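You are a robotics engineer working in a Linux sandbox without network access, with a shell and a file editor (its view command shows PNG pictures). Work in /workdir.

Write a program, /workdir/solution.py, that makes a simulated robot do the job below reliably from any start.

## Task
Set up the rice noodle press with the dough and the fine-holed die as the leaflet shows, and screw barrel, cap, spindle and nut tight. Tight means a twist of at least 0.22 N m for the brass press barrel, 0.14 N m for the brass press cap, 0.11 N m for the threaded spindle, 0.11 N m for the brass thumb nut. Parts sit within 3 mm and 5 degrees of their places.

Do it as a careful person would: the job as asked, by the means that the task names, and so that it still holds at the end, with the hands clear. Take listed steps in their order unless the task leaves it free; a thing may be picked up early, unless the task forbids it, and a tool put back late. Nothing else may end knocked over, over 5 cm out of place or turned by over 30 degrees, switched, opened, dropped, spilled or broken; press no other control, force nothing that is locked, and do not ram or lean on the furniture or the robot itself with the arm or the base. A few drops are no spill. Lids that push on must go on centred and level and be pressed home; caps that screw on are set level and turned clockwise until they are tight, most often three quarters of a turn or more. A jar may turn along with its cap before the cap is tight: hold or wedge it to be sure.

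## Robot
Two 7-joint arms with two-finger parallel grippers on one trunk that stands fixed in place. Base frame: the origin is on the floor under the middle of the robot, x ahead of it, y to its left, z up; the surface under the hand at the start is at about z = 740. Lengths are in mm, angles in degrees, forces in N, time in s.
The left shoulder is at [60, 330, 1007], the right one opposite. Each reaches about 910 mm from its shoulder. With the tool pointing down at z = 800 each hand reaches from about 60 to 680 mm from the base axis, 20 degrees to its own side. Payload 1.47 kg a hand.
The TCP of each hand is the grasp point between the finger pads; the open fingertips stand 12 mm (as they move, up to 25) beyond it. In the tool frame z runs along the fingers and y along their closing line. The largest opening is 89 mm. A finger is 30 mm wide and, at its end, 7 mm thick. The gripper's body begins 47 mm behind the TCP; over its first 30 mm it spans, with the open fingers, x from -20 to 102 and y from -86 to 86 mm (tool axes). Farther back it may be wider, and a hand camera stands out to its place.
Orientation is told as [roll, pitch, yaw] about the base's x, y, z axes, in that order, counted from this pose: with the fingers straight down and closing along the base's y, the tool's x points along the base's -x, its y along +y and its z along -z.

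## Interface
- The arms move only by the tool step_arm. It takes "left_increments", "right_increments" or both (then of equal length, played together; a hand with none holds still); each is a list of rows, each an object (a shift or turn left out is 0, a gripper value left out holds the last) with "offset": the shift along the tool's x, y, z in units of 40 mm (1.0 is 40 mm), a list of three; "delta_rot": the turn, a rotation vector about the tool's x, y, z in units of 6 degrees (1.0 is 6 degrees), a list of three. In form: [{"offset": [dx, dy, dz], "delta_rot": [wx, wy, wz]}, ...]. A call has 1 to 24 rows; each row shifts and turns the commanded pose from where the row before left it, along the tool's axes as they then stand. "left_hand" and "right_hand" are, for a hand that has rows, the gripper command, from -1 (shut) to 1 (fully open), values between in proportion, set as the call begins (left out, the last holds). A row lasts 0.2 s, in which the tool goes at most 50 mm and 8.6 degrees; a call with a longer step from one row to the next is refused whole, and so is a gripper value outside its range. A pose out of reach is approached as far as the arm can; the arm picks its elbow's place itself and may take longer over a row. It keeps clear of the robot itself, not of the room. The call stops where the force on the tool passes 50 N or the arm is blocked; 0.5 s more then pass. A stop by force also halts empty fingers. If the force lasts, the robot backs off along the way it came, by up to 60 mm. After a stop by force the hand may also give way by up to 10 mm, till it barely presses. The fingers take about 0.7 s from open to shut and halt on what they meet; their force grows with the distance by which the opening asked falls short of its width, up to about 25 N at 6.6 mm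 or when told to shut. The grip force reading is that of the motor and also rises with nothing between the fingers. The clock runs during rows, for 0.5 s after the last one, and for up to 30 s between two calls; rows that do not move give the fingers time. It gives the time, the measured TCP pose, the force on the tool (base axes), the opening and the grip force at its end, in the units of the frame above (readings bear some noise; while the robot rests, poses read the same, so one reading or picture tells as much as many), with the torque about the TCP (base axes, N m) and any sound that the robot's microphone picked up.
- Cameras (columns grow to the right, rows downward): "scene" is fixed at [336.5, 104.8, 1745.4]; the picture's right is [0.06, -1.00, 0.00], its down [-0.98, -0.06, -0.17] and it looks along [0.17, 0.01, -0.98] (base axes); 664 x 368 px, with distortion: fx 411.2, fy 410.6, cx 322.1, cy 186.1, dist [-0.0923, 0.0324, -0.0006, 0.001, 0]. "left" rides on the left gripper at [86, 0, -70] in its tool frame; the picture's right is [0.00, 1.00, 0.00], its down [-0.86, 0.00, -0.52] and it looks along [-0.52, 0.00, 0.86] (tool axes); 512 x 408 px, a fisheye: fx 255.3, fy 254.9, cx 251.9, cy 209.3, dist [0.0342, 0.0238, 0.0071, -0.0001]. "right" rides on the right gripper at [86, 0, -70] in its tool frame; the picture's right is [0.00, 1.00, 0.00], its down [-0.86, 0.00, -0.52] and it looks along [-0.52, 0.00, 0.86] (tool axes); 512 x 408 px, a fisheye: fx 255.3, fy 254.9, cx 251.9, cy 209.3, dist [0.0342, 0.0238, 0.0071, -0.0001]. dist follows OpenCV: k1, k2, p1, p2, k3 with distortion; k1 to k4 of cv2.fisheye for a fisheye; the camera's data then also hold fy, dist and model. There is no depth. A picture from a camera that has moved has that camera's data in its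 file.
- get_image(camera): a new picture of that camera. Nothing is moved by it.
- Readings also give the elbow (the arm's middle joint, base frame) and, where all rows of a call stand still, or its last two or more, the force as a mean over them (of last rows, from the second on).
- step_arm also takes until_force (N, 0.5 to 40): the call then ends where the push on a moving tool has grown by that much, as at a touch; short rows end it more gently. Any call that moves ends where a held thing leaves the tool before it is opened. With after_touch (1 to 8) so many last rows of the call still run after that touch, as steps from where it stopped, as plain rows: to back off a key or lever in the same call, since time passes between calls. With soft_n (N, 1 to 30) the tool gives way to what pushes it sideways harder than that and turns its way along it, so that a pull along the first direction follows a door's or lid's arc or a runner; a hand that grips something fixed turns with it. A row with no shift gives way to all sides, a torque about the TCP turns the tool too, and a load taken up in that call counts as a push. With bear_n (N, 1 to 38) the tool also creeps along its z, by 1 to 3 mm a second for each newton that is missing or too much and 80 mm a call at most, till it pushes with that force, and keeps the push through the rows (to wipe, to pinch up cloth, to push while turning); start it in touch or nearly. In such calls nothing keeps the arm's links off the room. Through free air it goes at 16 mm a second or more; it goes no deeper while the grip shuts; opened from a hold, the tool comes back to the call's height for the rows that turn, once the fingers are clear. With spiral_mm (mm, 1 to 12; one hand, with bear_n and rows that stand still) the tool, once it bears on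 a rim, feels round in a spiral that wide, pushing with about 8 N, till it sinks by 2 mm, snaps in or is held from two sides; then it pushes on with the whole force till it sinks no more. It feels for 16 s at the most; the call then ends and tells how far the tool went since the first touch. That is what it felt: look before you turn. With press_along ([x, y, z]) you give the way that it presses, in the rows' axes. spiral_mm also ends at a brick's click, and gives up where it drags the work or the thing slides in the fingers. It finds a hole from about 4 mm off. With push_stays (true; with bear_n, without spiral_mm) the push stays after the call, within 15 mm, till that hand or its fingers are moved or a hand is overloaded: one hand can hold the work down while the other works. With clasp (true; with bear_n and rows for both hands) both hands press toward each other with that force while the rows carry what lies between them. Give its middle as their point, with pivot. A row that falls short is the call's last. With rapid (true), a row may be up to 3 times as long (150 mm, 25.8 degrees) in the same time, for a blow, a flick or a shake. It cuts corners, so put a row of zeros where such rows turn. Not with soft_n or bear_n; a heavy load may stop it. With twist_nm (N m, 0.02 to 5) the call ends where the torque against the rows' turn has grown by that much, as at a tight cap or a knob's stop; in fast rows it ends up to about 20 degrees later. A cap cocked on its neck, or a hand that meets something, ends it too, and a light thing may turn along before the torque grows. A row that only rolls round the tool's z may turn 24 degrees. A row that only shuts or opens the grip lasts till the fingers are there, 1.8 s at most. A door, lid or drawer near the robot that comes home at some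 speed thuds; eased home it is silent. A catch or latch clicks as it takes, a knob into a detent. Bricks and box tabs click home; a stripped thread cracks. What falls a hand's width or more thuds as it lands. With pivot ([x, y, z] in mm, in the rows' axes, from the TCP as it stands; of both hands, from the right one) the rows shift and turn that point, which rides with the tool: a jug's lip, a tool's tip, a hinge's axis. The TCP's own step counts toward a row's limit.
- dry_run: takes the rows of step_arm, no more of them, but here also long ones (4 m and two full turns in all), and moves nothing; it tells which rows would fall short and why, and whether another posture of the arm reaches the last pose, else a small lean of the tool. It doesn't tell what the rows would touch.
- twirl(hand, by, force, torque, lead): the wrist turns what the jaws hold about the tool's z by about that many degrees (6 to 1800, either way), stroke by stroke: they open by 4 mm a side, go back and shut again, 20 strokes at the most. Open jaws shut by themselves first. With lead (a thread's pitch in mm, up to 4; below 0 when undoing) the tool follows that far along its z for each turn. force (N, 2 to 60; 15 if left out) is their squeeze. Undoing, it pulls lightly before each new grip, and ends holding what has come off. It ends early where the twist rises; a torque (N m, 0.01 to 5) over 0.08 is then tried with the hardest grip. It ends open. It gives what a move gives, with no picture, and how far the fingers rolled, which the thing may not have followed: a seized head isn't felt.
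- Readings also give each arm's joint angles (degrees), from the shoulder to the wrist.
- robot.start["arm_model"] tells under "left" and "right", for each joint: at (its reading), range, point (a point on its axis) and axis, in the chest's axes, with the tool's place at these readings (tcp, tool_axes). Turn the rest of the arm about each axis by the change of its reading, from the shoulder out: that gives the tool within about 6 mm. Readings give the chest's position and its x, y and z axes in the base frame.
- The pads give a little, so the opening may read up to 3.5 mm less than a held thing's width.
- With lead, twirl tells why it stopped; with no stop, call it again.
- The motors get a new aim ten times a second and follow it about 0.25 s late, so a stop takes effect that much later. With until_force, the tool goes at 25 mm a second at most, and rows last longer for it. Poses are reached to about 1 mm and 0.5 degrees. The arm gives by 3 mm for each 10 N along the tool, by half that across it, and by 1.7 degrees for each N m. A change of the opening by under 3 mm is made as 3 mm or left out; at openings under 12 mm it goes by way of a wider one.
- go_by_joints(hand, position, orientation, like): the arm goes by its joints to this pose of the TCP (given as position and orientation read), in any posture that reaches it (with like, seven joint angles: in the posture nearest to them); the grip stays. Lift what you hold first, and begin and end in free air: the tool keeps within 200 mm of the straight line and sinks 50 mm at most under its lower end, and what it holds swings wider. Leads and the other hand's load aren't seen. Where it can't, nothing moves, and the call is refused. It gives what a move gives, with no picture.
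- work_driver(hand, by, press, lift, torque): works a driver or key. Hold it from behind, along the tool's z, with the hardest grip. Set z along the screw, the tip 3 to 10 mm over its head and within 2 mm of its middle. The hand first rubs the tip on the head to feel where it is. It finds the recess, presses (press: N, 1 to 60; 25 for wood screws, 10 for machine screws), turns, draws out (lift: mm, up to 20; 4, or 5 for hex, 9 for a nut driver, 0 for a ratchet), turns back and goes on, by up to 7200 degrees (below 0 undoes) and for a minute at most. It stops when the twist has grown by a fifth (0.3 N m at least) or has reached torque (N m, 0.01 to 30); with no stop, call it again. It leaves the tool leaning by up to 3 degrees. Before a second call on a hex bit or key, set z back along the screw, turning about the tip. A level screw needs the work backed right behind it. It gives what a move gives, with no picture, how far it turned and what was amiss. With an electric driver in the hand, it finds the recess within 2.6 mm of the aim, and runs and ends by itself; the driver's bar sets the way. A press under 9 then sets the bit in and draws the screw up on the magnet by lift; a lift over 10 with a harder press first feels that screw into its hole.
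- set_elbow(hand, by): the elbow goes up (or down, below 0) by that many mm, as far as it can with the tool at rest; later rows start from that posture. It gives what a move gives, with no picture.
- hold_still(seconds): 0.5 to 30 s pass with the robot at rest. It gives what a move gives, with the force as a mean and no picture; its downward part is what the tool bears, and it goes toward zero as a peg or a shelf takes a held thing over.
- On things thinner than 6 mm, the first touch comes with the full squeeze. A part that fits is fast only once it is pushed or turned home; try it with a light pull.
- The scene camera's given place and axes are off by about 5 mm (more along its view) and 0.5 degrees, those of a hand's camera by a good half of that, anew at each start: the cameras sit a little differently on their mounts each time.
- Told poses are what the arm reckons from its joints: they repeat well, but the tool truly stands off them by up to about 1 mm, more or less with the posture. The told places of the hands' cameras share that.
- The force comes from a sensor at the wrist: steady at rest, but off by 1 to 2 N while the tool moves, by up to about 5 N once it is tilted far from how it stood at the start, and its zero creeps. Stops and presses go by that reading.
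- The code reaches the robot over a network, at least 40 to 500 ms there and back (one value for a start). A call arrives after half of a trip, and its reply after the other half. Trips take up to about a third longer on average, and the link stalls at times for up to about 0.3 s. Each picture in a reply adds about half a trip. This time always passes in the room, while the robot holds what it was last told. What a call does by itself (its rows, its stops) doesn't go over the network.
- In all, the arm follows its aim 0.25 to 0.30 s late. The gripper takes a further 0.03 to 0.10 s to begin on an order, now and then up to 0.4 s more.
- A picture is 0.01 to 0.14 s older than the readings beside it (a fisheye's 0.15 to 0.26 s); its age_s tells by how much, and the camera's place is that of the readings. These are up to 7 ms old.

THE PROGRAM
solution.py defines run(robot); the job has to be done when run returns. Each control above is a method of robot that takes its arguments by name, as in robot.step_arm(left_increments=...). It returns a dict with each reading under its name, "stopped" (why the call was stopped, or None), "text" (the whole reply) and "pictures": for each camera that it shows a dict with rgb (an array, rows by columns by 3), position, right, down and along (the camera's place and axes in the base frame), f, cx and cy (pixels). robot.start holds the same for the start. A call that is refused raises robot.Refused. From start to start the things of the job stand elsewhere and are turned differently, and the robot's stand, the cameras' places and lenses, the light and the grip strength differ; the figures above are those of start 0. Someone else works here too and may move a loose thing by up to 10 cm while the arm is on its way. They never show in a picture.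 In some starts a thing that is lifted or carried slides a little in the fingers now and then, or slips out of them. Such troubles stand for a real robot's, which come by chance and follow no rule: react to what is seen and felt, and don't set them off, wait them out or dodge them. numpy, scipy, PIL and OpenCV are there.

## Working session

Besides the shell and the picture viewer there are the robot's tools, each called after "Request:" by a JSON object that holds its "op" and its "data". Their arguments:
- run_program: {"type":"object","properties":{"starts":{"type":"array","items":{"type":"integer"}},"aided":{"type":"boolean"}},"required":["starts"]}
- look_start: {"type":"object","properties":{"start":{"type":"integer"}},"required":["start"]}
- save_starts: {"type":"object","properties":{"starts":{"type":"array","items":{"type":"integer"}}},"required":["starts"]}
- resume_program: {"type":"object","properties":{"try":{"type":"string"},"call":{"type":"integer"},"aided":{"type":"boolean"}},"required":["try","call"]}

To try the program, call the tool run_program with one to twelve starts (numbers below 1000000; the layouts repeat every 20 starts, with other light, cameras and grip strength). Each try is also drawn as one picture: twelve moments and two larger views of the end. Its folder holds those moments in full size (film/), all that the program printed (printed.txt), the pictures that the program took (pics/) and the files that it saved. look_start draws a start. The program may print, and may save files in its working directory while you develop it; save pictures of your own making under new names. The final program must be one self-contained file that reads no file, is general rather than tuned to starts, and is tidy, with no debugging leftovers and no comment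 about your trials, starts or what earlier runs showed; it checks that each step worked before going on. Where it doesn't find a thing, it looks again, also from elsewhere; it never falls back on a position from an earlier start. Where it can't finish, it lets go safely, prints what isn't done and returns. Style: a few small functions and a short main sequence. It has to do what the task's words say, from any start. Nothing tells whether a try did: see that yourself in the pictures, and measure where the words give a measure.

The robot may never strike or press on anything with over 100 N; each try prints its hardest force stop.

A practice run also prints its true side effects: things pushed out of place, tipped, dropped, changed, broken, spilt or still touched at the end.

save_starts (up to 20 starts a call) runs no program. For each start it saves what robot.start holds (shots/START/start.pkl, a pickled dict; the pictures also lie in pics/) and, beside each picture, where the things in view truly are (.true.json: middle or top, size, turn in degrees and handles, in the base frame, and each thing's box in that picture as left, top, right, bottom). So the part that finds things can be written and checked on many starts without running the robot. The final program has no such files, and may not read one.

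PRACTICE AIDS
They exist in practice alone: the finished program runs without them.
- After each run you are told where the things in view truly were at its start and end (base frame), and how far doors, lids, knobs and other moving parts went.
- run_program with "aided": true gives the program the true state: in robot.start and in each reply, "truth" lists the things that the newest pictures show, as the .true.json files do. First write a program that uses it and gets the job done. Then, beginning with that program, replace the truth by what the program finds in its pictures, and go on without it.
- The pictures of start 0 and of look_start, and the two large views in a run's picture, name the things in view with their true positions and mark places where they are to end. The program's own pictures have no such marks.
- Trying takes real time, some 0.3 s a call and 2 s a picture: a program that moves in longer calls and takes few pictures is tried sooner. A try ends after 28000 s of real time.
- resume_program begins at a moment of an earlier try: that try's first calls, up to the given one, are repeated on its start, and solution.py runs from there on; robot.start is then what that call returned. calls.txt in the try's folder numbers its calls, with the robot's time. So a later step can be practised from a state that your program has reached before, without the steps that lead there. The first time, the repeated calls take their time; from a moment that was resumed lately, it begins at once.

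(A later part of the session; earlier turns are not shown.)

Request:
{"op": "run_program", "data": {"starts": [1,2,3,5,7,8,12,13,15,17], "aided": true}}

```text
start 1: the program ran to its end; ended at 495 s after 378 calls; force stops 0; side effects: none; picture: runs/011_start1/film.png
truly, at the start (base frame, mm): three-legged press stand middle [530.0, 16.0, 787.0], turned -90.0 degrees; fine-holed die middle [327.0, 115.0, 763.0], turned 95.0 degrees; rice dough roll middle [474.0, 167.0, 771.0], turned 112.0 degrees; steel piston middle [665.0, -63.0, 755.0], turned 158.0 degrees; press crank middle [447.0, -124.0, 765.0], turned 89.0 degrees; brass press barrel middle [609.0, 198.0, 785.0], turned 23.0 degrees; brass press cap middle [544.0, -125.0, 757.0], turned 15.0 degrees; threaded spindle middle [340.0, -45.0, 796.0], turned 95.0 degrees; brass thumb nut middle [683.0, 96.0, 747.0], turned 32.0 degrees; tiffin fork middle [406.0, 318.0, 811.0], turned -90.0 degrees; tiffin spoon middle [342.0, 318.0, 811.0], turned -90.0 degrees; small steel saucer middle [474.0, 167.0, 745.0], turned 112.0 degrees; star die middle [320.0, 197.0, 763.0], turned 95.0 degrees; folded blue t-shirt middle [389.0, -387.0, 771.0], turned -89.0 degrees; tiffin carrier lid middle [524.0, 310.0, 754.0], turned 90.0 degrees; wooden cutlery block middle [374.0, 320.0, 758.0], turned -90.0 degrees
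truly, at the end (base frame, mm): three-legged press stand middle [530.0, 16.0, 787.0], turned -90.0 degrees; press crank middle [510.0, 48.0, 1007.0], turned 115.0 degrees; brass press barrel middle [526.0, 16.0, 868.0], turned 92.0 degrees; brass press cap middle [526.0, 16.0, 918.0], turned -110.0 degrees; threaded spindle middle [526.0, 16.0, 957.0], turned 27.0 degrees; brass thumb nut middle [526.0, 16.0, 1004.0], turned 125.0 degrees; folded blue t-shirt middle [389.0, -387.0, 771.0], turned -89.0 degrees; folded blue t-shirt middle [399.0, -382.0, 750.0], turned -91.0 degrees; wide-holed die middle [333.0, 34.0, 763.0], turned 94.0 degrees; small steel saucer middle [474.0, 167.0, 745.0], turned 112.0 degrees; wooden die board middle [330.0, 80.0, 758.0], turned -86.0 degrees; leaflet middle [826.0, 70.0, 873.0], turned -89.0 degrees; tiffin fork middle [406.0, 318.0, 811.0], turned -90.0 degrees; star die middle [320.0, 198.0, 763.0], turned 94.0 degrees; tiffin spoon middle [342.0, 318.0, 811.0], turned -90.0 degrees; blue t-shirt middle [634.0, -358.0, 768.0], its own corners (two of the hem, then the upper outer ends) [[571.0, -340.0, 742.0], [600.0, -427.0, 742.0], [630.0, -454.0, 741.0], [590.0, -275.0, 741.0]], the middle of its top edge [734.0, -379.0, 742.0], 20% lying open
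02, 0.01] w 24.1 gf 27.5 j7 -32.3 stop stopped in row 7 (left hand): the force on the tool changed by as much 
set crank rel [-33.41  -0.46   0.73] tilt 0 [511.0, 46.0, 1018.0] [992.0, 1043.0] w 24.1 gf 27.5 t 377.8
   !! ['the left tool went since the first touch: [-0.3, 0.3, -8.1]']
spiral t 381.3 left [525.3, 16.3, 1010.4] [0.0, 0.2, 117.0] F [-0.1, 0.5, 0.4] T [-0.06, -0.02, 0.01] w 24.1 gf 26.8 j7 -32.3 stop stopped in row 3 (left hand): it sank and bears again, or is held from 
   TRUE press crank [509.0, 50.0, 1005.0] yaw 117.0 tilt 12 [970.0, 1039.0]
   TRUE threaded spindle [526.0, 16.0, 957.0] yaw 27.0 tilt 0 [908.0, 1005.0]
gripped nut rel [-1.67 -0.58 19.7 ] tilt 1 [682.0, 96.0, 748.0] [740.0, 755.0] w 24.8 gf 26.7 t 397.6
lifted nut rel [-1.21 -0.42 19.9 ] tilt 1 [650.0, 109.0, 1056.0] [1048.0, 1064.0] w 24.8 gf 26.7 t 402.7
above nut rel [-1.05  0.44 20.2 ] tilt 1 [526.0, 15.0, 1020.0] [1012.0, 1028.0] w 24.8 gf 26.7 t 409.2
set nut rel [-1.52  0.88 20.71] tilt 1 [527.0, 15.0, 1011.0] [1004.0, 1019.0] w 24.8 gf 26.6 t 413.2
touch nut t 413.2 left [525.4, 15.9, 1031.7] [0.1, -0.2, -59.4] F [-0.8, 0.5, 0.4] T [-0.01, -0.01, 0.01] w 24.8 gf 26.6 j7 146.5 stop stopped in row 5 (left hand): the force on the tool changed by as much 
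stroke 296 t 417.2 left [524.2, 15.4, 1027.6] [-0.1, 0.2, 3.9] F [-2.2, 1.6, 3.5] T [0.03, 0.03, 0.03] w 24.8 gf 26.7 j7 -141.5 stop None 
stroke 591 t 428.9 left [525.8, 15.6, 1029.9] [-0.1, -0.3, 1.4] F [-0.8, 0.1, 3.1] T [-0.03, 0.02, 0.03] w 24.1 gf 26.2 j7 -142.6 stop None 
stroke 885 t 440.2 left [525.0, 15.5, 1028.7] [-0.1, 0.0, -0.3] F [-0.7, 0.7, 3.1] T [0.04, -0.04, 0.04] w 24.8 gf 26.7 j7 -143.3 stop None 
stroke 1020 t 448.8 left [525.6, 15.6, 1027.9] [0.0, 0.1, 157.7] F [-1.4, 0.4, 3.0] T [0.01, 0.08, 0.04] w 24.8 gf 26.9 j7 11.7 stop None 
  tighten nut 1188 [0.04, 0.03, 0.04, 0.04, 0.04, 0.05, 0.04, 0.05, 0.04, 0.04, 0.04, 0.04, 0.04, 0.04]
 t 462.6 left [525.7, 15.9, 1026.8] [-0.4, -0.3, -10.4] F [-2.7, 0.4, 8.5] T [0.06, 0.13, 0.04] w 24.8 gf 27.1 j7 -152.7 stop None 
  tighten nut 1440 [0.03, 0.03, 0.03, 0.03, 0.03, 0.04, 0.03, 0.03, 0.04, 0.04, 0.04, 0.04, 0.04, 0.04, 0.04, 0.05, 0.04, 0.04, 0.04, 0.04, 0.03]
 t 490.4 left [525.1, 15.2, 1026.3] [-0.3, -0.3, 40.8] F [-1.6, 1.3, 9.1] T [0.06, -0.01, 0.03] w 24.8 gf 27.3 j7 -101.3 stop None 
   TRUE three-legged press stand [530.0, 16.0, 787.0] yaw -90.0 tilt 0 [740.0, 834.0]
   TRUE brass thumb nut [526.0, 16.0, 1004.0] yaw 125.0 tilt 0 [997.0, 1012.0]

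start 2: the program ran to its end; ended at 461 s after 364 calls; force stops 0; side effects: none; picture: runs/011_start2/film.png
truly, at the start (base frame, mm): three-legged press stand middle [588.0, 23.0, 787.0], turned -88.0 degrees; fine-holed die middle [365.0, 60.0, 763.0], turned 86.0 degrees; rice dough roll middle [473.0, 177.0, 771.0], turned 110.0 degrees; steel piston middle [641.0, -131.0, 755.0], turned -38.0 degrees; press crank middle [442.0, -81.0, 765.0], turned -102.0 degrees; brass press barrel middle [602.0, 189.0, 785.0], turned -166.0 degrees; brass press cap middle [528.0, -134.0, 757.0], turned 74.0 degrees; threaded spindle middle [355.0, -100.0, 796.0], turned 86.0 degrees; brass thumb nut middle [284.0, -53.0, 747.0], turned -103.0 degrees; tiffin spoon middle [342.0, 318.0, 811.0], turned -90.0 degrees; tiffin fork middle [406.0, 318.0, 811.0], turned -90.0 degrees; star die middle [370.0, 142.0, 763.0], turned 86.0 degrees; wide-holed die middle [360.0, -21.0, 763.0], turned 86.0 degrees; wooden cutlery block middle [374.0, 320.0, 758.0], turned -90.0 degrees; small steel saucer middle [473.0, 177.0, 745.0], turned 110.0 degrees; wooden die board middle [363.0, 25.0, 758.0], turned -94.0 degrees
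truly, at the end (base frame, mm): three-legged press stand middle [588.0, 23.0, 787.0], turned -88.0 degrees; press crank middle [591.0, -11.0, 1009.0], turned -78.0 degrees; brass press barrel middle [584.0, 23.0, 868.0], turned -116.0 degrees; brass press cap middle [584.0, 23.0, 918.0], turned 11.0 degrees; threaded spindle middle [584.0, 23.0, 957.0], turned 19.0 degrees; brass thumb nut middle [584.0, 22.0, 1005.0], turned 10.0 degrees; folded blue t-shirt middle [389.0, -387.0, 771.0], turned -89.0 degrees; leaflet middle [794.0, 48.0, 873.0], turned -91.0 degrees; folded blue t-shirt middle [399.0, -383.0, 750.0], turned -91.0 degrees; small steel saucer middle [473.0, 177.0, 745.0], turned 110.0 degrees; wide-holed die middle [360.0, -21.0, 763.0], turned 86.0 degrees; wooden die board middle [363.0, 25.0, 758.0], turned -94.0 degrees; star die middle [370.0, 143.0, 763.0], turned 86.0 degrees; tiffin fork middle [406.0, 318.0, 811.0], turned -90.0 degrees; blue t-shirt middle [634.0, -358.0, 768.0], its own corners (two of the hem, then the upper outer ends) [[571.0, -340.0, 742.0], [600.0, -427.0, 742.0], [630.0, -454.0, 741.0], [590.0, -276.0, 741.0]], the middle of its top edge [734.0, -379.0, 742.0], 20% lying open; tiffin carrier lid middle [524.0, 310.0, 754.0], turned 90.0 degrees
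tilt 0 [443.0, -80.0, 1037.0] [1012.0, 1062.0] w 24.1 gf 24.2 t 338.2
above crank rel [-33.48  -0.02   0.06] tilt 0 [589.0, -10.0, 1037.0] [1011.0, 1062.0] w 24.1 gf 23.8 t 343.5
crank down t 347.3 left [583.9, 22.0, 1009.9] [-0.1, -0.1, -78.8] F [0.2, -0.8, 0.5] T [-0.01, -0.01, -0.02] w 24.1 gf 23.3 j7 122.2 stop stopped in row 10 (left hand): the force on the tool changed by as muc 
set crank rel [-32.58  -0.23  -0.04] tilt 0 [590.0, -10.0, 1010.0] [984.0, 1035.0] w 24.1 gf 23.3 t 347.3
   TRUE press crank [591.0, -15.0, 1005.0] yaw -79.0 tilt 12 [970.0, 1039.0]
   TRUE threaded spindle [584.0, 23.0, 957.0] yaw 11.0 tilt 0 [908.0, 1005.0]
gripped nut rel [ 0.22 -0.08 19.3 ] tilt 0 [284.0, -53.0, 748.0] [740.0, 755.0] w 24.8 gf 24.3 t 363.2
lifted nut rel [-0.39  0.   19.4 ] tilt 1 [284.0, -52.0, 1057.0] [1049.0, 1065.0] w 24.8 gf 23.6 t 366.3
above nut rel [-0.04 -0.18 19.2 ] tilt 1 [584.0, 23.0, 1021.0] [1013.0, 1028.0] w 24.8 gf 24.3 t 375.7
set nut rel [ 0.45  0.63 19.9 ] tilt 0 [584.0, 23.0, 1008.0] [1001.0, 1016.0] w 24.8 gf 23.9 t 378.6
touch nut t 378.6 left [583.6, 22.4, 1027.9] [0.0, -0.3, -62.5] F [-0.4, -0.3, 0.5] T [0.01, -0.1, -0.03] w 24.8 gf 23.9 j7 139.3 stop stopped in row 6 (left hand): the force on the tool changed by as much 
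stroke 289 t 382.3 left [584.0, 22.8, 1027.1] [-0.2, 0.1, 8.1] F [0.0, -0.1, 2.6] T [0.07, -0.01, -0.03] w 24.8 gf 23.5 j7 -137.5 stop None 
stroke 578 t 393.1 left [583.6, 22.2, 1025.9] [-0.1, -0.1, 6.3] F [-1.6, 1.8, 4.0] T [0.02, -0.04, 0.0] w 24.1 gf 23.5 j7 -138.0 stop None 
stroke 869 t 404.8 left [583.2, 22.6, 1024.6] [-0.3, 0.2, 4.5] F [-0.9, 1.5, 4.0] T [-0.04, 0.03, 0.0] w 24.8 gf 23.7 j7 -138.5 stop None 
stroke 1020 t 413.2 left [584.2, 22.2, 1023.3] [0.0, 0.1, 141.6] F [-0.8, 0.7, 4.3] T [-0.08, -0.08, -0.01] w 24.8 gf 24.0 j7 -6.1 stop None 
  tighten nut 1176 [0.0, 0.01, 0.01, 0.02, 0.0, 0.01, 0.0, 0.0, 0.01, 0.01, -0.01, -0.04, 0.0]
 t 424.9 left [583.2, 22.6, 1022.6] [0.0, -0.3, -14.7] F [-3.2, 1.0, 8.1] T [-0.01, -0.11, 0.0] w 24.5 gf 24.0 j7 -155.8 stop None 
  tighten nut 1412 [-0.01, -0.01, -0.04, 0.01, 0.01, 0.01, 0.02, 0.01, 0.01, 0.01, 0.0, 0.0, -0.01, 0.02, 0.09, 0.09, -0.01, 0.0, 0.02, 0.0, 0.02]
 t 456.8 left [584.5, 23.6, 1020.1] [-0.3, -0.3, 55.8] F [-0.3, 2.4, 7.0] T [-0.07, 0.04, 0.02] w 24.1 gf 23.6 j7 -87.9 stop None 
   TRUE three-legged press stand [588.0, 23.0, 787.0] yaw -88.0 tilt 0 [740.0, 834.0]
   TRUE brass thumb nut [584.0, 22.0, 1005.0] yaw 10.0 tilt 0 [997.0, 1012.0]

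start 3: the program ran to its end; ended at 589 s after 386 calls; force stops 0; side effects: none; picture: runs/011_start3/film.png
truly, at the start (base frame, mm): three-legged press stand middle [538.0, 37.0, 787.0], turned -83.0 degrees; fine-holed die middle [386.0, 72.0, 763.0], turned 92.0 degrees; rice dough roll middle [560.0, 191.0, 771.0], turned 93.0 degrees; steel piston middle [634.0, -100.0, 755.0], turned -119.0 degrees; press crank middle [399.0, -196.0, 765.0], turned 129.0 degrees; brass press barrel middle [668.0, 189.0, 785.0], turned -149.0 degrees; brass press cap middle [531.0, -104.0, 757.0], turned 152.0 degrees; threaded spindle middle [391.0, -89.0, 796.0], turned 92.0 degrees; brass thumb nut middle [470.0, 209.0, 747.0], turned 32.0 degrees; tiffin spoon middle [392.0, 318.0, 811.0], turned -90.0 degrees; tiffin fork middle [456.0, 318.0, 811.0], turned -90.0 degrees; wide-holed die middle [389.0, -10.0, 763.0], turned 92.0 degrees; star die middle [384.0, 154.0, 763.0], turned 92.0 degrees; wooden cutlery block middle [424.0, 320.0, 758.0], turned -90.0 degrees; wooden die board middle [387.0, 36.0, 758.0], turned -88.0 degrees; folded blue t-shirt middle [439.0, -387.0, 771.0], turned -89.0 degrees
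truly, at the end (base frame, mm): three-legged press stand middle [538.0, 37.0, 787.0], turned -84.0 degrees; press crank middle [499.0, 44.0, 1007.0], turned 167.0 degrees; brass press barrel middle [534.0, 36.0, 868.0], turned -76.0 degrees; brass press cap middle [534.0, 36.0, 918.0], turned 42.0 degrees; threaded spindle middle [534.0, 36.0, 957.0], turned -101.0 degrees; brass thumb nut middle [534.0, 36.0, 1004.0], turned 26.0 degrees; folded blue t-shirt middle [439.0, -387.0, 771.0], turned -89.0 degrees; wide-holed die middle [389.0, -9.0, 763.0], turned 92.0 degrees; folded blue t-shirt middle [449.0, -382.0, 750.0], turned -91.0 degrees; wooden die board middle [387.0, 36.0, 758.0], turned -88.0 degrees; star die middle [384.0, 154.0, 763.0], turned 92.0 degrees; small steel saucer middle [560.0, 191.0, 745.0], turned 93.0 degrees; tiffin fork middle [456.0, 318.0, 811.0], turned -90.0 degrees; tiffin spoon middle [392.0, 318.0, 811.0], turned -90.0 degrees; leaflet middle [872.0, 52.0, 873.0], turned -92.0 degrees; tiffin carrier lid middle [574.0, 310.0, 754.0], turned 90.0 degrees
-189.0, 1038.0] [1013.0, 1064.0] w 24.0 gf 27.8 t 444.5
above crank rel [-33.92  -1.1    0.74] tilt 0 [501.0, 44.0, 1036.0] [1011.0, 1062.0] w 24.0 gf 27.9 t 449.9
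crank down t 455.9 left [533.3, 35.8, 1010.3] [-0.1, 0.2, 169.1] F [-0.6, -1.2, 0.4] T [0.02, -0.06, 0.01] w 24.0 gf 27.5 j7 21.8 stop stopped in row 10 (left hand): the force on the tool changed by as muc 
set crank rel [-34.06  -0.77   0.18] tilt 0 [500.0, 43.0, 1010.0] [984.0, 1035.0] w 24.0 gf 27.5 t 455.9
   TRUE press crank [496.0, 44.0, 1005.0] yaw 169.0 tilt 12 [970.0, 1039.0]
   TRUE threaded spindle [534.0, 36.0, 957.0] yaw -101.0 tilt 0 [908.0, 1005.0]
gripped nut rel [-0.3   0.56 19.  ] tilt 1 [470.0, 209.0, 748.0] [740.0, 755.0] w 24.4 gf 27.9 t 472.1
lifted nut rel [ 0.95  0.15 19.9 ] tilt 1 [469.0, 210.0, 1055.0] [1048.0, 1063.0] w 24.4 gf 28.5 t 476.1
above nut rel [ 0.15  0.37 19.1 ] tilt 1 [534.0, 37.0, 1021.0] [1013.0, 1028.0] w 24.4 gf 27.5 t 484.4
set nut rel [ 0.51  1.46 19.6 ] tilt 0 [535.0, 37.0, 1011.0] [1004.0, 1019.0] w 24.4 gf 27.4 t 489.5
touch nut t 489.5 left [533.9, 35.9, 1030.6] [0.1, -0.2, -61.3] F [-0.8, 0.0, -0.7] T [-0.01, -0.02, 0.02] w 24.4 gf 27.4 j7 149.2 stop stopped in row 6 (left hand): the force on the tool changed by as much 
stroke 299 t 493.9 left [533.0, 35.5, 1027.1] [-0.2, 0.2, -0.8] F [-2.9, -1.2, 3.1] T [0.07, 0.05, 0.02] w 24.4 gf 27.6 j7 -144.1 stop None 
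stroke 594 t 507.0 left [533.7, 35.3, 1028.4] [-0.2, -0.1, -1.2] F [-2.3, 0.7, 4.1] T [0.09, -0.03, 0.03] w 24.4 gf 27.9 j7 -144.0 stop None 
stroke 889 t 521.1 left [532.7, 35.5, 1026.7] [-0.1, -0.2, -1.5] F [-1.6, -1.4, 4.1] T [-0.08, -0.02, 0.03] w 24.8 gf 27.5 j7 -144.0 stop None 
stroke 1020 t 531.4 left [533.4, 35.5, 1026.7] [-0.1, 0.3, 161.5] F [-5.2, 1.3, 4.8] T [0.03, 0.02, 0.03] w 24.8 gf 27.6 j7 15.6 stop None 
  tighten nut 1200 [-0.01, 0.03, 0.03, 0.03, 0.03, 0.03, 0.03, 0.03, 0.03, 0.03, 0.03, 0.03, 0.03, 0.02, 0.03]
 t 549.3 left [533.8, 35.3, 1026.0] [0.1, -0.5, -18.2] F [-3.1, 1.0, 7.0] T [0.07, 0.04, 0.03] w 24.8 gf 28.3 j7 -159.9 stop None 
  tighten nut 1452 [0.02, 0.02, 0.02, 0.03, 0.02, 0.02, 0.01, 0.03, 0.02, 0.02, 0.03, 0.02, 0.02, 0.03, 0.02, 0.01, 0.02, 0.01, 0.02, 0.0, 0.03]
 t 582.3 left [533.6, 35.4, 1024.8] [-0.3, 0.1, 40.0] F [-2.8, 1.0, 6.7] T [0.1, -0.07, 0.03] w 24.0 gf 28.1 j7 -103.3 stop None 
   TRUE three-legged press stand [538.0, 37.0, 787.0] yaw -84.0 tilt 0 [740.0, 834.0]
   TRUE brass thumb nut [534.0, 36.0, 1004.0] yaw 26.0 tilt 0 [997.0, 1012.0]

start 5: the program ran to its end; ended at 443 s after 363 calls; force stops 0; side effects: none; picture: runs/011_start5/film.png
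truly, at the start (base frame, mm): three-legged press stand middle [570.0, -63.0, 787.0], turned -83.0 degrees; fine-holed die middle [338.0, 17.0, 763.0], turned 94.0 degrees; rice dough roll middle [468.0, 84.0, 771.0], turned 82.0 degrees; steel piston middle [626.0, -217.0, 755.0], turned -112.0 degrees; press crank middle [404.0, -268.0, 765.0], turned 40.0 degrees; brass press barrel middle [596.0, 65.0, 785.0], turned 178.0 degrees; brass press cap middle [543.0, -233.0, 757.0], turned -72.0 degrees; threaded spindle middle [349.0, -144.0, 796.0], turned 94.0 degrees; brass thumb nut middle [446.0, -39.0, 747.0], turned 61.0 degrees; tiffin fork middle [406.0, 218.0, 811.0], turned -90.0 degrees; tiffin spoon middle [342.0, 218.0, 811.0], turned -90.0 degrees; star die middle [332.0, 99.0, 763.0], turned 94.0 degrees; small steel saucer middle [468.0, 84.0, 745.0], turned 82.0 degrees; wooden cutlery block middle [374.0, 220.0, 758.0], turned -90.0 degrees; wide-holed die middle [343.0, -65.0, 763.0], turned 94.0 degrees; wooden die board middle [340.0, -19.0, 758.0], turned -86.0 degrees
truly, at the end (base frame, mm): three-legged press stand middle [570.0, -63.0, 787.0], turned -83.0 degrees; fine-holed die middle [566.0, -64.0, 821.0], turned 74.0 degrees; rice dough roll middle [565.0, -64.0, 850.0], turned 67.0 degrees; steel piston middle [566.0, -63.0, 893.0], turned -98.0 degrees; press crank middle [551.0, -30.0, 1007.0], turned 115.0 degrees; brass press barrel middle [566.0, -63.0, 868.0], turned -109.0 degrees; brass press cap middle [566.0, -63.0, 918.0], turned -163.0 degrees; threaded spindle middle [566.0, -63.0, 957.0], turned 117.0 degrees; brass thumb nut middle [566.0, -63.0, 1005.0], turned -61.0 degrees; tiffin spoon middle [342.0, 218.0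, 811.0], turned -90.0 degrees; tiffin fork middle [406.0, 218.0, 811.0], turned -90.0 degrees; teal cup lid middle [349.0, 408.0, 746.0], turned 90.0 degrees; teal cup lid middle [349.0, 322.0, 746.0], turned 90.0 degrees; leaflet middle [796.0, -16.0, 873.0], turned -91.0 degrees; stew cup middle [434.0, 408.0, 755.0], turned 90.0 degrees; sauce cup middle [434.0, 322.0, 755.0], turned 90.0 degrees
-266.0, 1037.0] [1012.0, 1063.0] w 24.0 gf 28.3 t 316.7
above crank rel [34.95  0.02  0.92] tilt 0 [557.0, -30.0, 1037.0] [1012.0, 1063.0] w 24.0 gf 28.5 t 322.1
crank down t 331.1 right [565.6, -63.6, 1010.5] [0.3, 0.0, -76.1] F [0.7, 0.4, 0.1] T [-0.07, 0.09, 0.01] w 24.0 gf 27.5 j7 -72.3 stop stopped in row 10 (right hand): the force on the tool changed by as mu 
set crank rel [34.68 -0.28  0.5 ] tilt 1 [557.0, -30.0, 1010.0] [984.0, 1035.0] w 24.0 gf 27.5 t 331.1
   TRUE press crank [557.0, -26.0, 1005.0] yaw 105.0 tilt 12 [970.0, 1039.0]
   TRUE threaded spindle [566.0, -63.0, 957.0] yaw 104.0 tilt 0 [908.0, 1005.0]
gripped nut rel [ 0.06 -0.15 19.5 ] tilt 1 [446.0, -39.0, 748.0] [740.0, 755.0] w 24.4 gf 28.1 t 342.4
lifted nut rel [ 0.59  0.36 20.  ] tilt 0 [445.0, -40.0, 1055.0] [1047.0, 1063.0] w 24.4 gf 28.0 t 345.5
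above nut rel [ 0.67  0.07 20.4 ] tilt 1 [565.0, -64.0, 1019.0] [1012.0, 1027.0] w 24.4 gf 28.0 t 350.9
set nut rel [-0.05  0.39 20.3 ] tilt 0 [566.0, -63.0, 1008.0] [1001.0, 1016.0] w 24.4 gf 27.7 t 360.5
touch nut t 360.5 right [565.9, -63.4, 1028.3] [0.0, -0.2, 3.1] F [0.1, 0.0, -0.1] T [0.0, 0.12, 0.0] w 24.4 gf 27.7 j7 -148.7 stop stopped in row 6 (right hand): the force on the tool changed by as muc 
stroke 299 t 364.3 right [565.4, -63.2, 1027.6] [-0.1, 0.0, 64.5] F [0.1, -0.5, 3.3] T [-0.02, 0.17, 0.02] w 24.4 gf 28.0 j7 142.1 stop None 
stroke 591 t 377.1 right [565.3, -63.8, 1026.4] [-0.1, -0.2, 64.3] F [1.0, 1.9, 3.1] T [0.01, 0.11, 0.02] w 24.4 gf 27.4 j7 142.2 stop None 
stroke 883 t 387.3 right [565.7, -63.3, 1024.6] [0.1, -0.1, 64.4] F [-0.1, -0.1, 2.9] T [-0.05, 0.02, 0.03] w 24.9 gf 27.1 j7 142.1 stop None 
stroke 1020 t 396.0 right [565.7, -63.5, 1024.2] [0.0, 0.2, -140.2] F [-0.7, 0.2, 3.7] T [-0.07, 0.1, 0.02] w 24.9 gf 27.6 j7 -9.3 stop None 
  tighten nut 1188 [0.01, 0.01, 0.02, 0.02, 0.01, 0.02, 0.02, 0.02, 0.02, 0.02, 0.01, 0.02, 0.01, -0.03]
 t 408.5 right [565.7, -63.6, 1022.7] [-0.1, -0.4, 51.4] F [-2.0, -0.3, 6.9] T [-0.07, 0.06, -0.03] w 24.4 gf 27.6 j7 154.8 stop None 
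  tighten nut 1440 [0.0, 0.0, 0.0, 0.01, 0.01, 0.01, 0.02, 0.01, 0.02, 0.01, -0.01, -0.06, 0.03, 0.02, 0.03, 0.03, 0.03, 0.03, 0.03, 0.04, 0.06]
 t 438.4 right [565.9, -64.2, 1020.3] [0.0, 0.3, 105.0] F [-1.9, -0.9, 7.7] T [-0.12, 0.25, 0.06] w 24.0 gf 27.6 j7 102.8 stop None 
   TRUE three-legged press stand [570.0, -63.0, 787.0] yaw -83.0 tilt 0 [740.0, 834.0]
   TRUE brass thumb nut [566.0, -63.0, 1005.0] yaw -61.0 tilt 0 [998.0, 1013.0]

start 7: the program ran to its end; ended at 526 s after 375 calls; force stops 0; side effects: none; picture: runs/011_start7/film.png
truly, at the start (base frame, mm): three-legged press stand middle [573.0, 18.0, 787.0], turned -90.0 degrees; fine-holed die middle [314.0, 21.0, 763.0], turned 91.0 degrees; rice dough roll middle [487.0, 161.0, 771.0], turned 96.0 degrees; steel piston middle [629.0, -142.0, 755.0], turned -164.0 degrees; press crank middle [399.0, -58.0, 765.0], turned -91.0 degrees; brass press barrel middle [625.0, 161.0, 785.0], turned 130.0 degrees; brass press cap middle [503.0, -120.0, 757.0], turned 120.0 degrees; threaded spindle middle [316.0, -140.0, 796.0], turned 91.0 degrees; brass thumb nut middle [375.0, 193.0, 747.0], turned 112.0 degrees; tiffin fork middle [406.0, 318.0, 811.0], turned -90.0 degrees; tiffin spoon middle [342.0, 318.0, 811.0], turned -90.0 degrees; wide-holed die middle [315.0, -61.0, 763.0], turned 91.0 degrees; wooden die board middle [314.0, -15.0, 758.0], turned -89.0 degrees; wooden cutlery block middle [374.0, 320.0, 758.0], turned -90.0 degrees; star die middle [312.0, 103.0, 763.0], turned 91.0 degrees; small steel saucer middle [487.0, 161.0, 745.0], turned 96.0 degrees
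truly, at the end (base frame, mm): three-legged press stand middle [574.0, 18.0, 787.0], turned -90.0 degrees; press crank middle [572.0, -18.0, 1007.0], turned -86.0 degrees; brass press barrel middle [569.0, 18.0, 868.0], turned 146.0 degrees; brass press cap middle [569.0, 18.0, 918.0], turned 11.0 degrees; threaded spindle middle [569.0, 18.0, 957.0], turned 6.0 degrees; brass thumb nut middle [569.0, 18.0, 1004.0], turned 112.0 degrees; folded blue t-shirt middle [389.0, -387.0, 771.0], turned -89.0 degrees; folded blue t-shirt middle [399.0, -383.0, 750.0], turned -91.0 degrees; leaflet middle [815.0, 24.0, 873.0], turned -94.0 degrees; small steel saucer middle [487.0, 161.0, 745.0], turned 96.0 degrees; wide-holed die middle [315.0, -61.0, 763.0], turned 91.0 degrees; star die middle [312.0, 103.0, 763.0], turned 91.0 degrees; wooden die board middle [314.0, -15.0, 758.0], turned -89.0 degrees; tiffin fork middle [406.0, 318.0, 811.0], turned -90.0 degrees; blue t-shirt middle [634.0, -358.0, 768.0], its own corners (two of the hem, then the upper outer ends) [[571.0, -340.0, 742.0], [600.0, -427.0, 742.0], [630.0, -454.0, 741.0], [590.0, -276.0, 741.0]], the middle of its top edge [734.0, -379.0, 742.0], 20% lying open; tiffin carrier lid middle [524.0, 310.0, 754.0], turned 90.0 degrees
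1 ] tilt 0 [399.0, -59.0, 1038.0] [1012.0, 1063.0] w 23.9 gf 24.1 t 389.1
above crank rel [-34.71   0.08   0.32] tilt 0 [571.0, -16.0, 1038.0] [1013.0, 1063.0] w 23.9 gf 23.9 t 393.3
crank down t 405.2 left [568.9, 17.9, 1010.1] [0.2, -0.2, -86.0] F [-0.1, -0.1, 0.3] T [0.07, 0.02, 0.01] w 23.9 gf 24.2 j7 123.0 stop stopped in row 11 (left hand): the force on the tool changed by as muc 
set crank rel [-35.03   0.66   0.22] tilt 0 [572.0, -17.0, 1010.0] [984.0, 1035.0] w 23.9 gf 24.2 t 405.2
   TRUE press crank [572.0, -20.0, 1005.0] yaw -86.0 tilt 12 [970.0, 1039.0]
   TRUE threaded spindle [569.0, 18.0, 957.0] yaw 4.0 tilt 0 [908.0, 1005.0]
gripped nut rel [ 0.3   0.47 19.4 ] tilt 0 [375.0, 193.0, 748.0] [740.0, 755.0] w 23.9 gf 24.0 t 420.6
lifted nut rel [ 0.14  0.34 19.6 ] tilt 0 [376.0, 193.0, 1056.0] [1049.0, 1064.0] w 23.9 gf 23.8 t 424.2
above nut rel [ 0.12 -0.73 19.3 ] tilt 0 [567.0, 17.0, 1020.0] [1012.0, 1027.0] w 23.9 gf 23.8 t 434.5
set nut rel [ 0.09 -0.19 20.1 ] tilt 0 [569.0, 18.0, 1008.0] [1001.0, 1016.0] w 23.9 gf 23.7 t 438.0
touch nut t 438.0 left [569.1, 18.0, 1028.1] [0.3, -0.1, -56.2] F [0.4, -0.5, 0.6] T [0.01, -0.03, 0.0] w 23.9 gf 23.7 j7 148.7 stop stopped in row 6 (left hand): the force on the tool changed by as much 
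stroke 299 t 442.2 left [569.3, 18.9, 1027.3] [0.1, -0.3, 5.1] F [2.7, -0.3, 3.2] T [0.04, 0.05, 0.02] w 23.9 gf 23.5 j7 -138.4 stop None 
stroke 590 t 453.9 left [569.7, 18.7, 1025.4] [0.1, -0.2, 2.8] F [-0.4, 1.3, 4.2] T [0.08, 0.05, 0.02] w 24.8 gf 23.2 j7 -139.2 stop None 
stroke 880 t 466.0 left [569.4, 18.5, 1024.1] [0.2, -0.2, 1.9] F [-0.2, 0.7, 3.2] T [0.02, 0.04, 0.03] w 24.8 gf 24.1 j7 -139.1 stop None 
stroke 1020 t 475.1 left [568.3, 18.9, 1024.1] [-0.2, -0.2, 150.6] F [-3.5, 2.3, 4.4] T [0.04, 0.1, 0.02] w 24.4 gf 24.4 j7 4.2 stop None 
  tighten nut 1188 [0.03, 0.01, 0.02, 0.02, 0.02, 0.02, 0.02, 0.02, 0.02, 0.02, 0.03, 0.03, 0.02, 0.02]
 t 489.9 left [569.5, 18.2, 1023.5] [0.1, -0.3, -17.4] F [-0.2, 0.5, 7.3] T [-0.04, -0.02, 0.02] w 24.4 gf 23.9 j7 -157.1 stop None 
  tighten nut 1440 [0.02, 0.03, 0.03, 0.03, 0.03, 0.03, 0.03, 0.03, 0.02, 0.02, 0.02, 0.02, 0.03, 0.02, 0.02, 0.01, 0.02, 0.01, 0.02, 0.02, 0.02]
 t 521.0 left [570.2, 19.1, 1022.3] [0.1, 0.2, 38.7] F [-4.7, 2.7, 8.6] T [0.07, 0.18, 0.02] w 24.4 gf 23.9 j7 -103.2 stop None 
   TRUE three-legged press stand [574.0, 18.0, 787.0] yaw -90.0 tilt 0 [740.0, 834.0]
   TRUE brass thumb nut [569.0, 18.0, 1004.0] yaw 112.0 tilt 0 [997.0, 1012.0]

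start 8: the program ran to its end; ended at 595 s after 411 calls; force stops 0; side effects: none; picture: runs/011_start8/film.png
truly, at the start (base frame, mm): three-legged press stand middle [555.0, 30.0, 787.0], turned -86.0 degrees; fine-holed die middle [341.0, 70.0, 763.0], turned 93.0 degrees; rice dough roll middle [447.0, 177.0, 771.0], turned 96.0 degrees; steel piston middle [642.0, -116.0, 755.0], turned -117.0 degrees; press crank middle [451.0, -125.0, 765.0], turned -82.0 degrees; brass press barrel middle [600.0, 165.0, 785.0], turned -118.0 degrees; brass press cap middle [534.0, -117.0, 757.0], turned 105.0 degrees; threaded spindle middle [349.0, -91.0, 796.0], turned 93.0 degrees; brass thumb nut middle [425.0, 80.0, 747.0], turned -168.0 degrees; tiffin fork middle [406.0, 318.0, 811.0], turned -90.0 degrees; tiffin spoon middle [342.0, 318.0, 811.0], turned -90.0 degrees; star die middle [337.0, 152.0, 763.0], turned 93.0 degrees; small steel saucer middle [447.0, 177.0, 745.0], turned 96.0 degrees; wooden cutlery block middle [374.0, 320.0, 758.0], turned -90.0 degrees; wide-holed die middle [345.0, -12.0, 763.0], turned 93.0 degrees; wooden die board middle [343.0, 34.0, 758.0], turned -87.0 degrees
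truly, at the end (base frame, mm): three-legged press stand middle [556.0, 30.0, 787.0], turned -91.0 degrees; press crank middle [582.0, 11.0, 1008.0], turned -32.0 degrees; brass press barrel middle [551.0, 30.0, 868.0], turned -59.0 degrees; brass press cap middle [551.0, 30.0, 918.0], turned 31.0 degrees; threaded spindle middle [551.0, 30.0, 957.0], turned 60.0 degrees; brass thumb nut middle [551.0, 30.0, 1005.0], turned -63.0 degrees; folded blue t-shirt middle [389.0, -387.0, 771.0], turned -89.0 degrees; folded blue t-shirt middle [399.0, -383.0, 750.0], turned -91.0 degrees; leaflet middle [814.0, 39.0, 873.0], turned -87.0 degrees; wide-holed die middle [345.0, -11.0, 763.0], turned 93.0 degrees; small steel saucer middle [447.0, 177.0, 745.0], turned 97.0 degrees; wooden die board middle [342.0, 35.0, 758.0], turned -87.0 degrees; star die middle [337.0, 152.0, 763.0], turned 93.0 degrees; tiffin fork middle [406.0, 318.0, 811.0], turned -90.0 degrees; tiffin carrier lid middle [524.0, 310.0, 754.0], turned 90.0 degrees; tiffin spoon middle [342.0, 318.0, 811.0], turned -90.0 degrees
47   0.74] tilt 0 [452.0, -124.0, 1037.0] [1012.0, 1063.0] w 23.9 gf 20.7 t 452.3
above crank rel [-34.18   0.13   0.18] tilt 0 [560.0, -3.0, 1037.0] [1012.0, 1062.0] w 23.9 gf 20.9 t 456.6
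crank down t 465.0 left [551.1, 30.0, 1009.9] [0.5, 0.0, -73.9] F [0.7, 0.1, -0.4] T [0.04, 0.15, -0.01] w 23.9 gf 21.0 j7 127.3 stop stopped in row 11 (left hand): the force on the tool changed by as muc 
set crank rel [-33.49   0.64  -0.09] tilt 1 [561.0, -2.0, 1010.0] [984.0, 1035.0] w 23.9 gf 21.0 t 465.0
   TRUE press crank [562.0, -6.0, 1005.0] yaw -75.0 tilt 11 [971.0, 1039.0]
   TRUE threaded spindle [551.0, 30.0, 957.0] yaw 16.0 tilt 0 [908.0, 1005.0]
gripped nut rel [-0.33  0.7  20.1 ] tilt 0 [425.0, 81.0, 748.0] [740.0, 755.0] w 24.8 gf 20.8 t 483.9
lifted nut rel [-0.11 -0.15 20.7 ] tilt 0 [424.0, 80.0, 1054.0] [1046.0, 1061.0] w 24.8 gf 20.8 t 487.9
above nut rel [ 0.09  0.11 20.4 ] tilt 1 [551.0, 31.0, 1020.0] [1012.0, 1028.0] w 24.8 gf 20.8 t 496.8
set nut rel [ 0.04 -0.06 20.8 ] tilt 0 [551.0, 30.0, 1008.0] [1001.0, 1016.0] w 24.8 gf 20.7 t 500.6
touch nut t 500.6 left [551.1, 30.1, 1028.8] [-0.2, -0.2, -60.3] F [0.9, 0.3, -0.4] T [-0.01, 0.12, -0.03] w 24.8 gf 20.7 j7 141.0 stop stopped in row 6 (left hand): the force on the tool changed by as much 
stroke 291 t 504.9 left [551.1, 29.9, 1027.5] [-0.5, 0.0, 8.4] F [-0.1, 0.8, 3.1] T [0.07, 0.14, 0.0] w 24.8 gf 20.7 j7 -139.7 stop None 
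stroke 584 t 517.7 left [550.4, 29.8, 1026.6] [-0.2, 0.1, 5.8] F [-2.0, -0.1, 3.1] T [0.05, 0.22, -0.01] w 24.5 gf 20.9 j7 -140.5 stop None 
stroke 876 t 529.1 left [550.7, 29.7, 1025.8] [-0.3, -0.1, 3.8] F [0.2, 0.3, 3.8] T [0.07, 0.22, 0.01] w 24.8 gf 21.3 j7 -141.4 stop None 
stroke 1020 t 540.6 left [550.9, 29.7, 1025.2] [-0.1, -0.1, 151.4] F [-0.4, 1.3, 3.5] T [0.03, 0.18, 0.01] w 24.8 gf 21.0 j7 2.9 stop None 
  tighten nut 1188 [0.0, 0.0, -0.01, -0.01, 0.0, 0.01, 0.0, 0.01, 0.01, 0.01, 0.0, 0.01, 0.01, 0.01]
 t 556.2 left [550.8, 29.8, 1022.9] [0.1, -0.3, -16.6] F [-1.3, 2.2, 8.6] T [0.02, 0.22, 0.01] w 23.9 gf 21.0 j7 -160.0 stop None 
  tighten nut 1440 [0.01, 0.0, 0.01, 0.02, 0.01, 0.01, 0.01, 0.01, 0.0, 0.01, 0.0, 0.0, 0.01, 0.01, 0.01, 0.01, 0.0, -0.01, 0.0, 0.01, 0.01]
 t 589.0 left [551.5, 30.1, 1022.6] [-0.1, 0.1, 41.8] F [-1.2, 0.5, 7.9] T [-0.05, 0.16, 0.01] w 23.9 gf 21.2 j7 -102.6 stop None 
   TRUE three-legged press stand [556.0, 30.0, 787.0] yaw -91.0 tilt 0 [740.0, 834.0]
   TRUE brass thumb nut [551.0, 30.0, 1005.0] yaw -63.0 tilt 0 [998.0, 1013.0]

start 12: the program crashed; ended at 63 s after 63 calls; force stops 0; side effects: none; picture: runs/011_start12/film.png
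truly, at the start (base frame, mm): three-legged press stand middle [572.0, 11.0, 787.0], turned -91.0 degrees; fine-holed die middle [345.0, 102.0, 763.0], turned 90.0 degrees; rice dough roll middle [480.0, 156.0, 771.0], turned 74.0 degrees; steel piston middle [599.0, -132.0, 755.0], turned 77.0 degrees; press crank middle [419.0, -144.0, 765.0], turned -14.0 degrees; brass press barrel middle [579.0, 144.0, 785.0], turned -102.0 degrees; brass press cap middle [524.0, -132.0, 757.0], turned 96.0 degrees; threaded spindle middle [344.0, -59.0, 796.0], turned 90.0 degrees; brass thumb nut middle [417.0, -58.0, 747.0], turned 142.0 degrees; star die middle [346.0, 184.0, 763.0], turned 90.0 degrees; wide-holed die middle [345.0, 20.0, 763.0], turned 90.0 degrees; tiffin fork middle [406.0, 318.0, 811.0], turned -90.0 degrees; folded blue t-shirt middle [389.0, -387.0, 771.0], turned -89.0 degrees; tiffin spoon middle [342.0, 318.0, 811.0], turned -90.0 degrees; wooden die board middle [345.0, 66.0, 758.0], turned -90.0 degrees; folded blue t-shirt middle [399.0, -382.0, 750.0], turned -91.0 degrees
truly, at the end (base frame, mm): three-legged press stand middle [572.0, 9.0, 787.0], turned -91.0 degrees; fine-holed die middle [568.0, 9.0, 821.0], turned 96.0 degrees; rice dough roll middle [480.0, 156.0, 771.0], turned 74.0 degrees; steel piston middle [599.0, -132.0, 755.0], turned 77.0 degrees; press crank middle [419.0, -144.0, 765.0], turned -14.0 degrees; brass press barrel middle [647.0, 88.0, 766.0], turned -110.0 degrees; brass press cap middle [524.0, -132.0, 757.0], turned 96.0 degrees; threaded spindle middle [344.0, -59.0, 796.0], turned 90.0 degrees; brass thumb nut middle [417.0, -58.0, 747.0], turned 142.0 degrees; leaflet middle [789.0, 42.0, 873.0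], turned -95.0 degrees; small steel saucer middle [480.0, 156.0, 745.0], turned 74.0 degrees; wide-holed die middle [345.0, 20.0, 763.0], turned 90.0 degrees; wooden die board middle [345.0, 66.0, 758.0], turned -90.0 degrees; folded blue t-shirt middle [389.0, -387.0, 771.0], turned -89.0 degrees; star die middle [346.0, 184.0, 763.0], turned 90.0 degrees; folded blue t-shirt middle [399.0, -382.0, 750.0], turned -91.0 degrees
gripped fine rel [ 0.31 -0.77 19.21] tilt 0 [345.0, 101.0, 764.0] [762.0, 765.0] w 50.8 gf 21.9 t 33.8
lifted fine rel [ 0.8   0.04 20.2 ] tilt 0 [345.0, 101.0, 865.0] [864.0, 867.0] w 50.8 gf 21.4 t 36.0
above fine rel [ 0.49 -0.21 19.7 ] tilt 0 [567.0, 11.0, 865.0] [863.0, 867.0] w 50.8 gf 21.8 t 39.0
   TRUE fine-holed die [568.0, 10.0, 821.0] yaw 96.0 tilt 0 [820.0, 823.0]
gripped barrel rel [-49.27  72.42  46.06] tilt 90 [647.0, 88.0, 766.0] [737.0, 795.0] w 0.0 gf 17.9 t 55.9
lifted barrel rel [-49.87  72.36 164.31] tilt 90 [647.0, 88.0, 766.0] [737.0, 795.0] w 0.0 gf 18.5 t 58.1
above barrel rel [ -5.48 111.51 165.09] tilt 90 [647.0, 88.0, 766.0] [737.0, 795.0] w 0.0 gf 17.4 t 62.6
Traceback (most recent call last):
  File "solution.py", line 117, in run
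    try: job(b,D)
         ~~~^^^^^
  File "solution.py", line 199, in job
    h=fetch('barrel',52,790,930); bring(h,'barrel',930,909,150); down(b,h,15,4,3); screw2(h,52,2,.22,'barrel'); after(h,950,'barrel')
                                  ~~~~~^^^^^^^^^^^^^^^^^^^^^^^^
  File "solution.py", line 171, in bring
    if np.linalg.norm(e)>60: raise RuntimeError('dropped '+k)
                             ^^^^^^^^^^^^^^^^^^^^^^^^^^^^^^^^
RuntimeError: dropped barrel

start 13: the program ran to its end; ended at 519 s after 383 calls; force stops 0; side effects: none; picture: runs/011_start13/film.png
truly, at the start (base frame, mm): three-legged press stand middle [544.0, -81.0, 787.0], turned -85.0 degrees; fine-holed die middle [330.0, 20.0, 763.0], turned 93.0 degrees; rice dough roll middle [434.0, 83.0, 771.0], turned 97.0 degrees; steel piston middle [612.0, -233.0, 755.0], turned 91.0 degrees; press crank middle [408.0, -60.0, 765.0], turned 83.0 degrees; brass press barrel middle [568.0, 62.0, 785.0], turned -27.0 degrees; brass press cap middle [511.0, -226.0, 757.0], turned -127.0 degrees; threaded spindle middle [339.0, -140.0, 796.0], turned 93.0 degrees; brass thumb nut middle [625.0, 180.0, 747.0], turned -138.0 degrees; tiffin spoon middle [342.0, 218.0, 811.0], turned -90.0 degrees; tiffin fork middle [406.0, 218.0, 811.0], turned -90.0 degrees; star die middle [326.0, 102.0, 763.0], turned 93.0 degrees; wooden cutlery block middle [374.0, 220.0, 758.0], turned -90.0 degrees; small steel saucer middle [434.0, 83.0, 745.0], turned 97.0 degrees; wide-holed die middle [335.0, -62.0, 763.0], turned 93.0 degrees; wooden die board middle [332.0, -16.0, 758.0], turned -87.0 degrees
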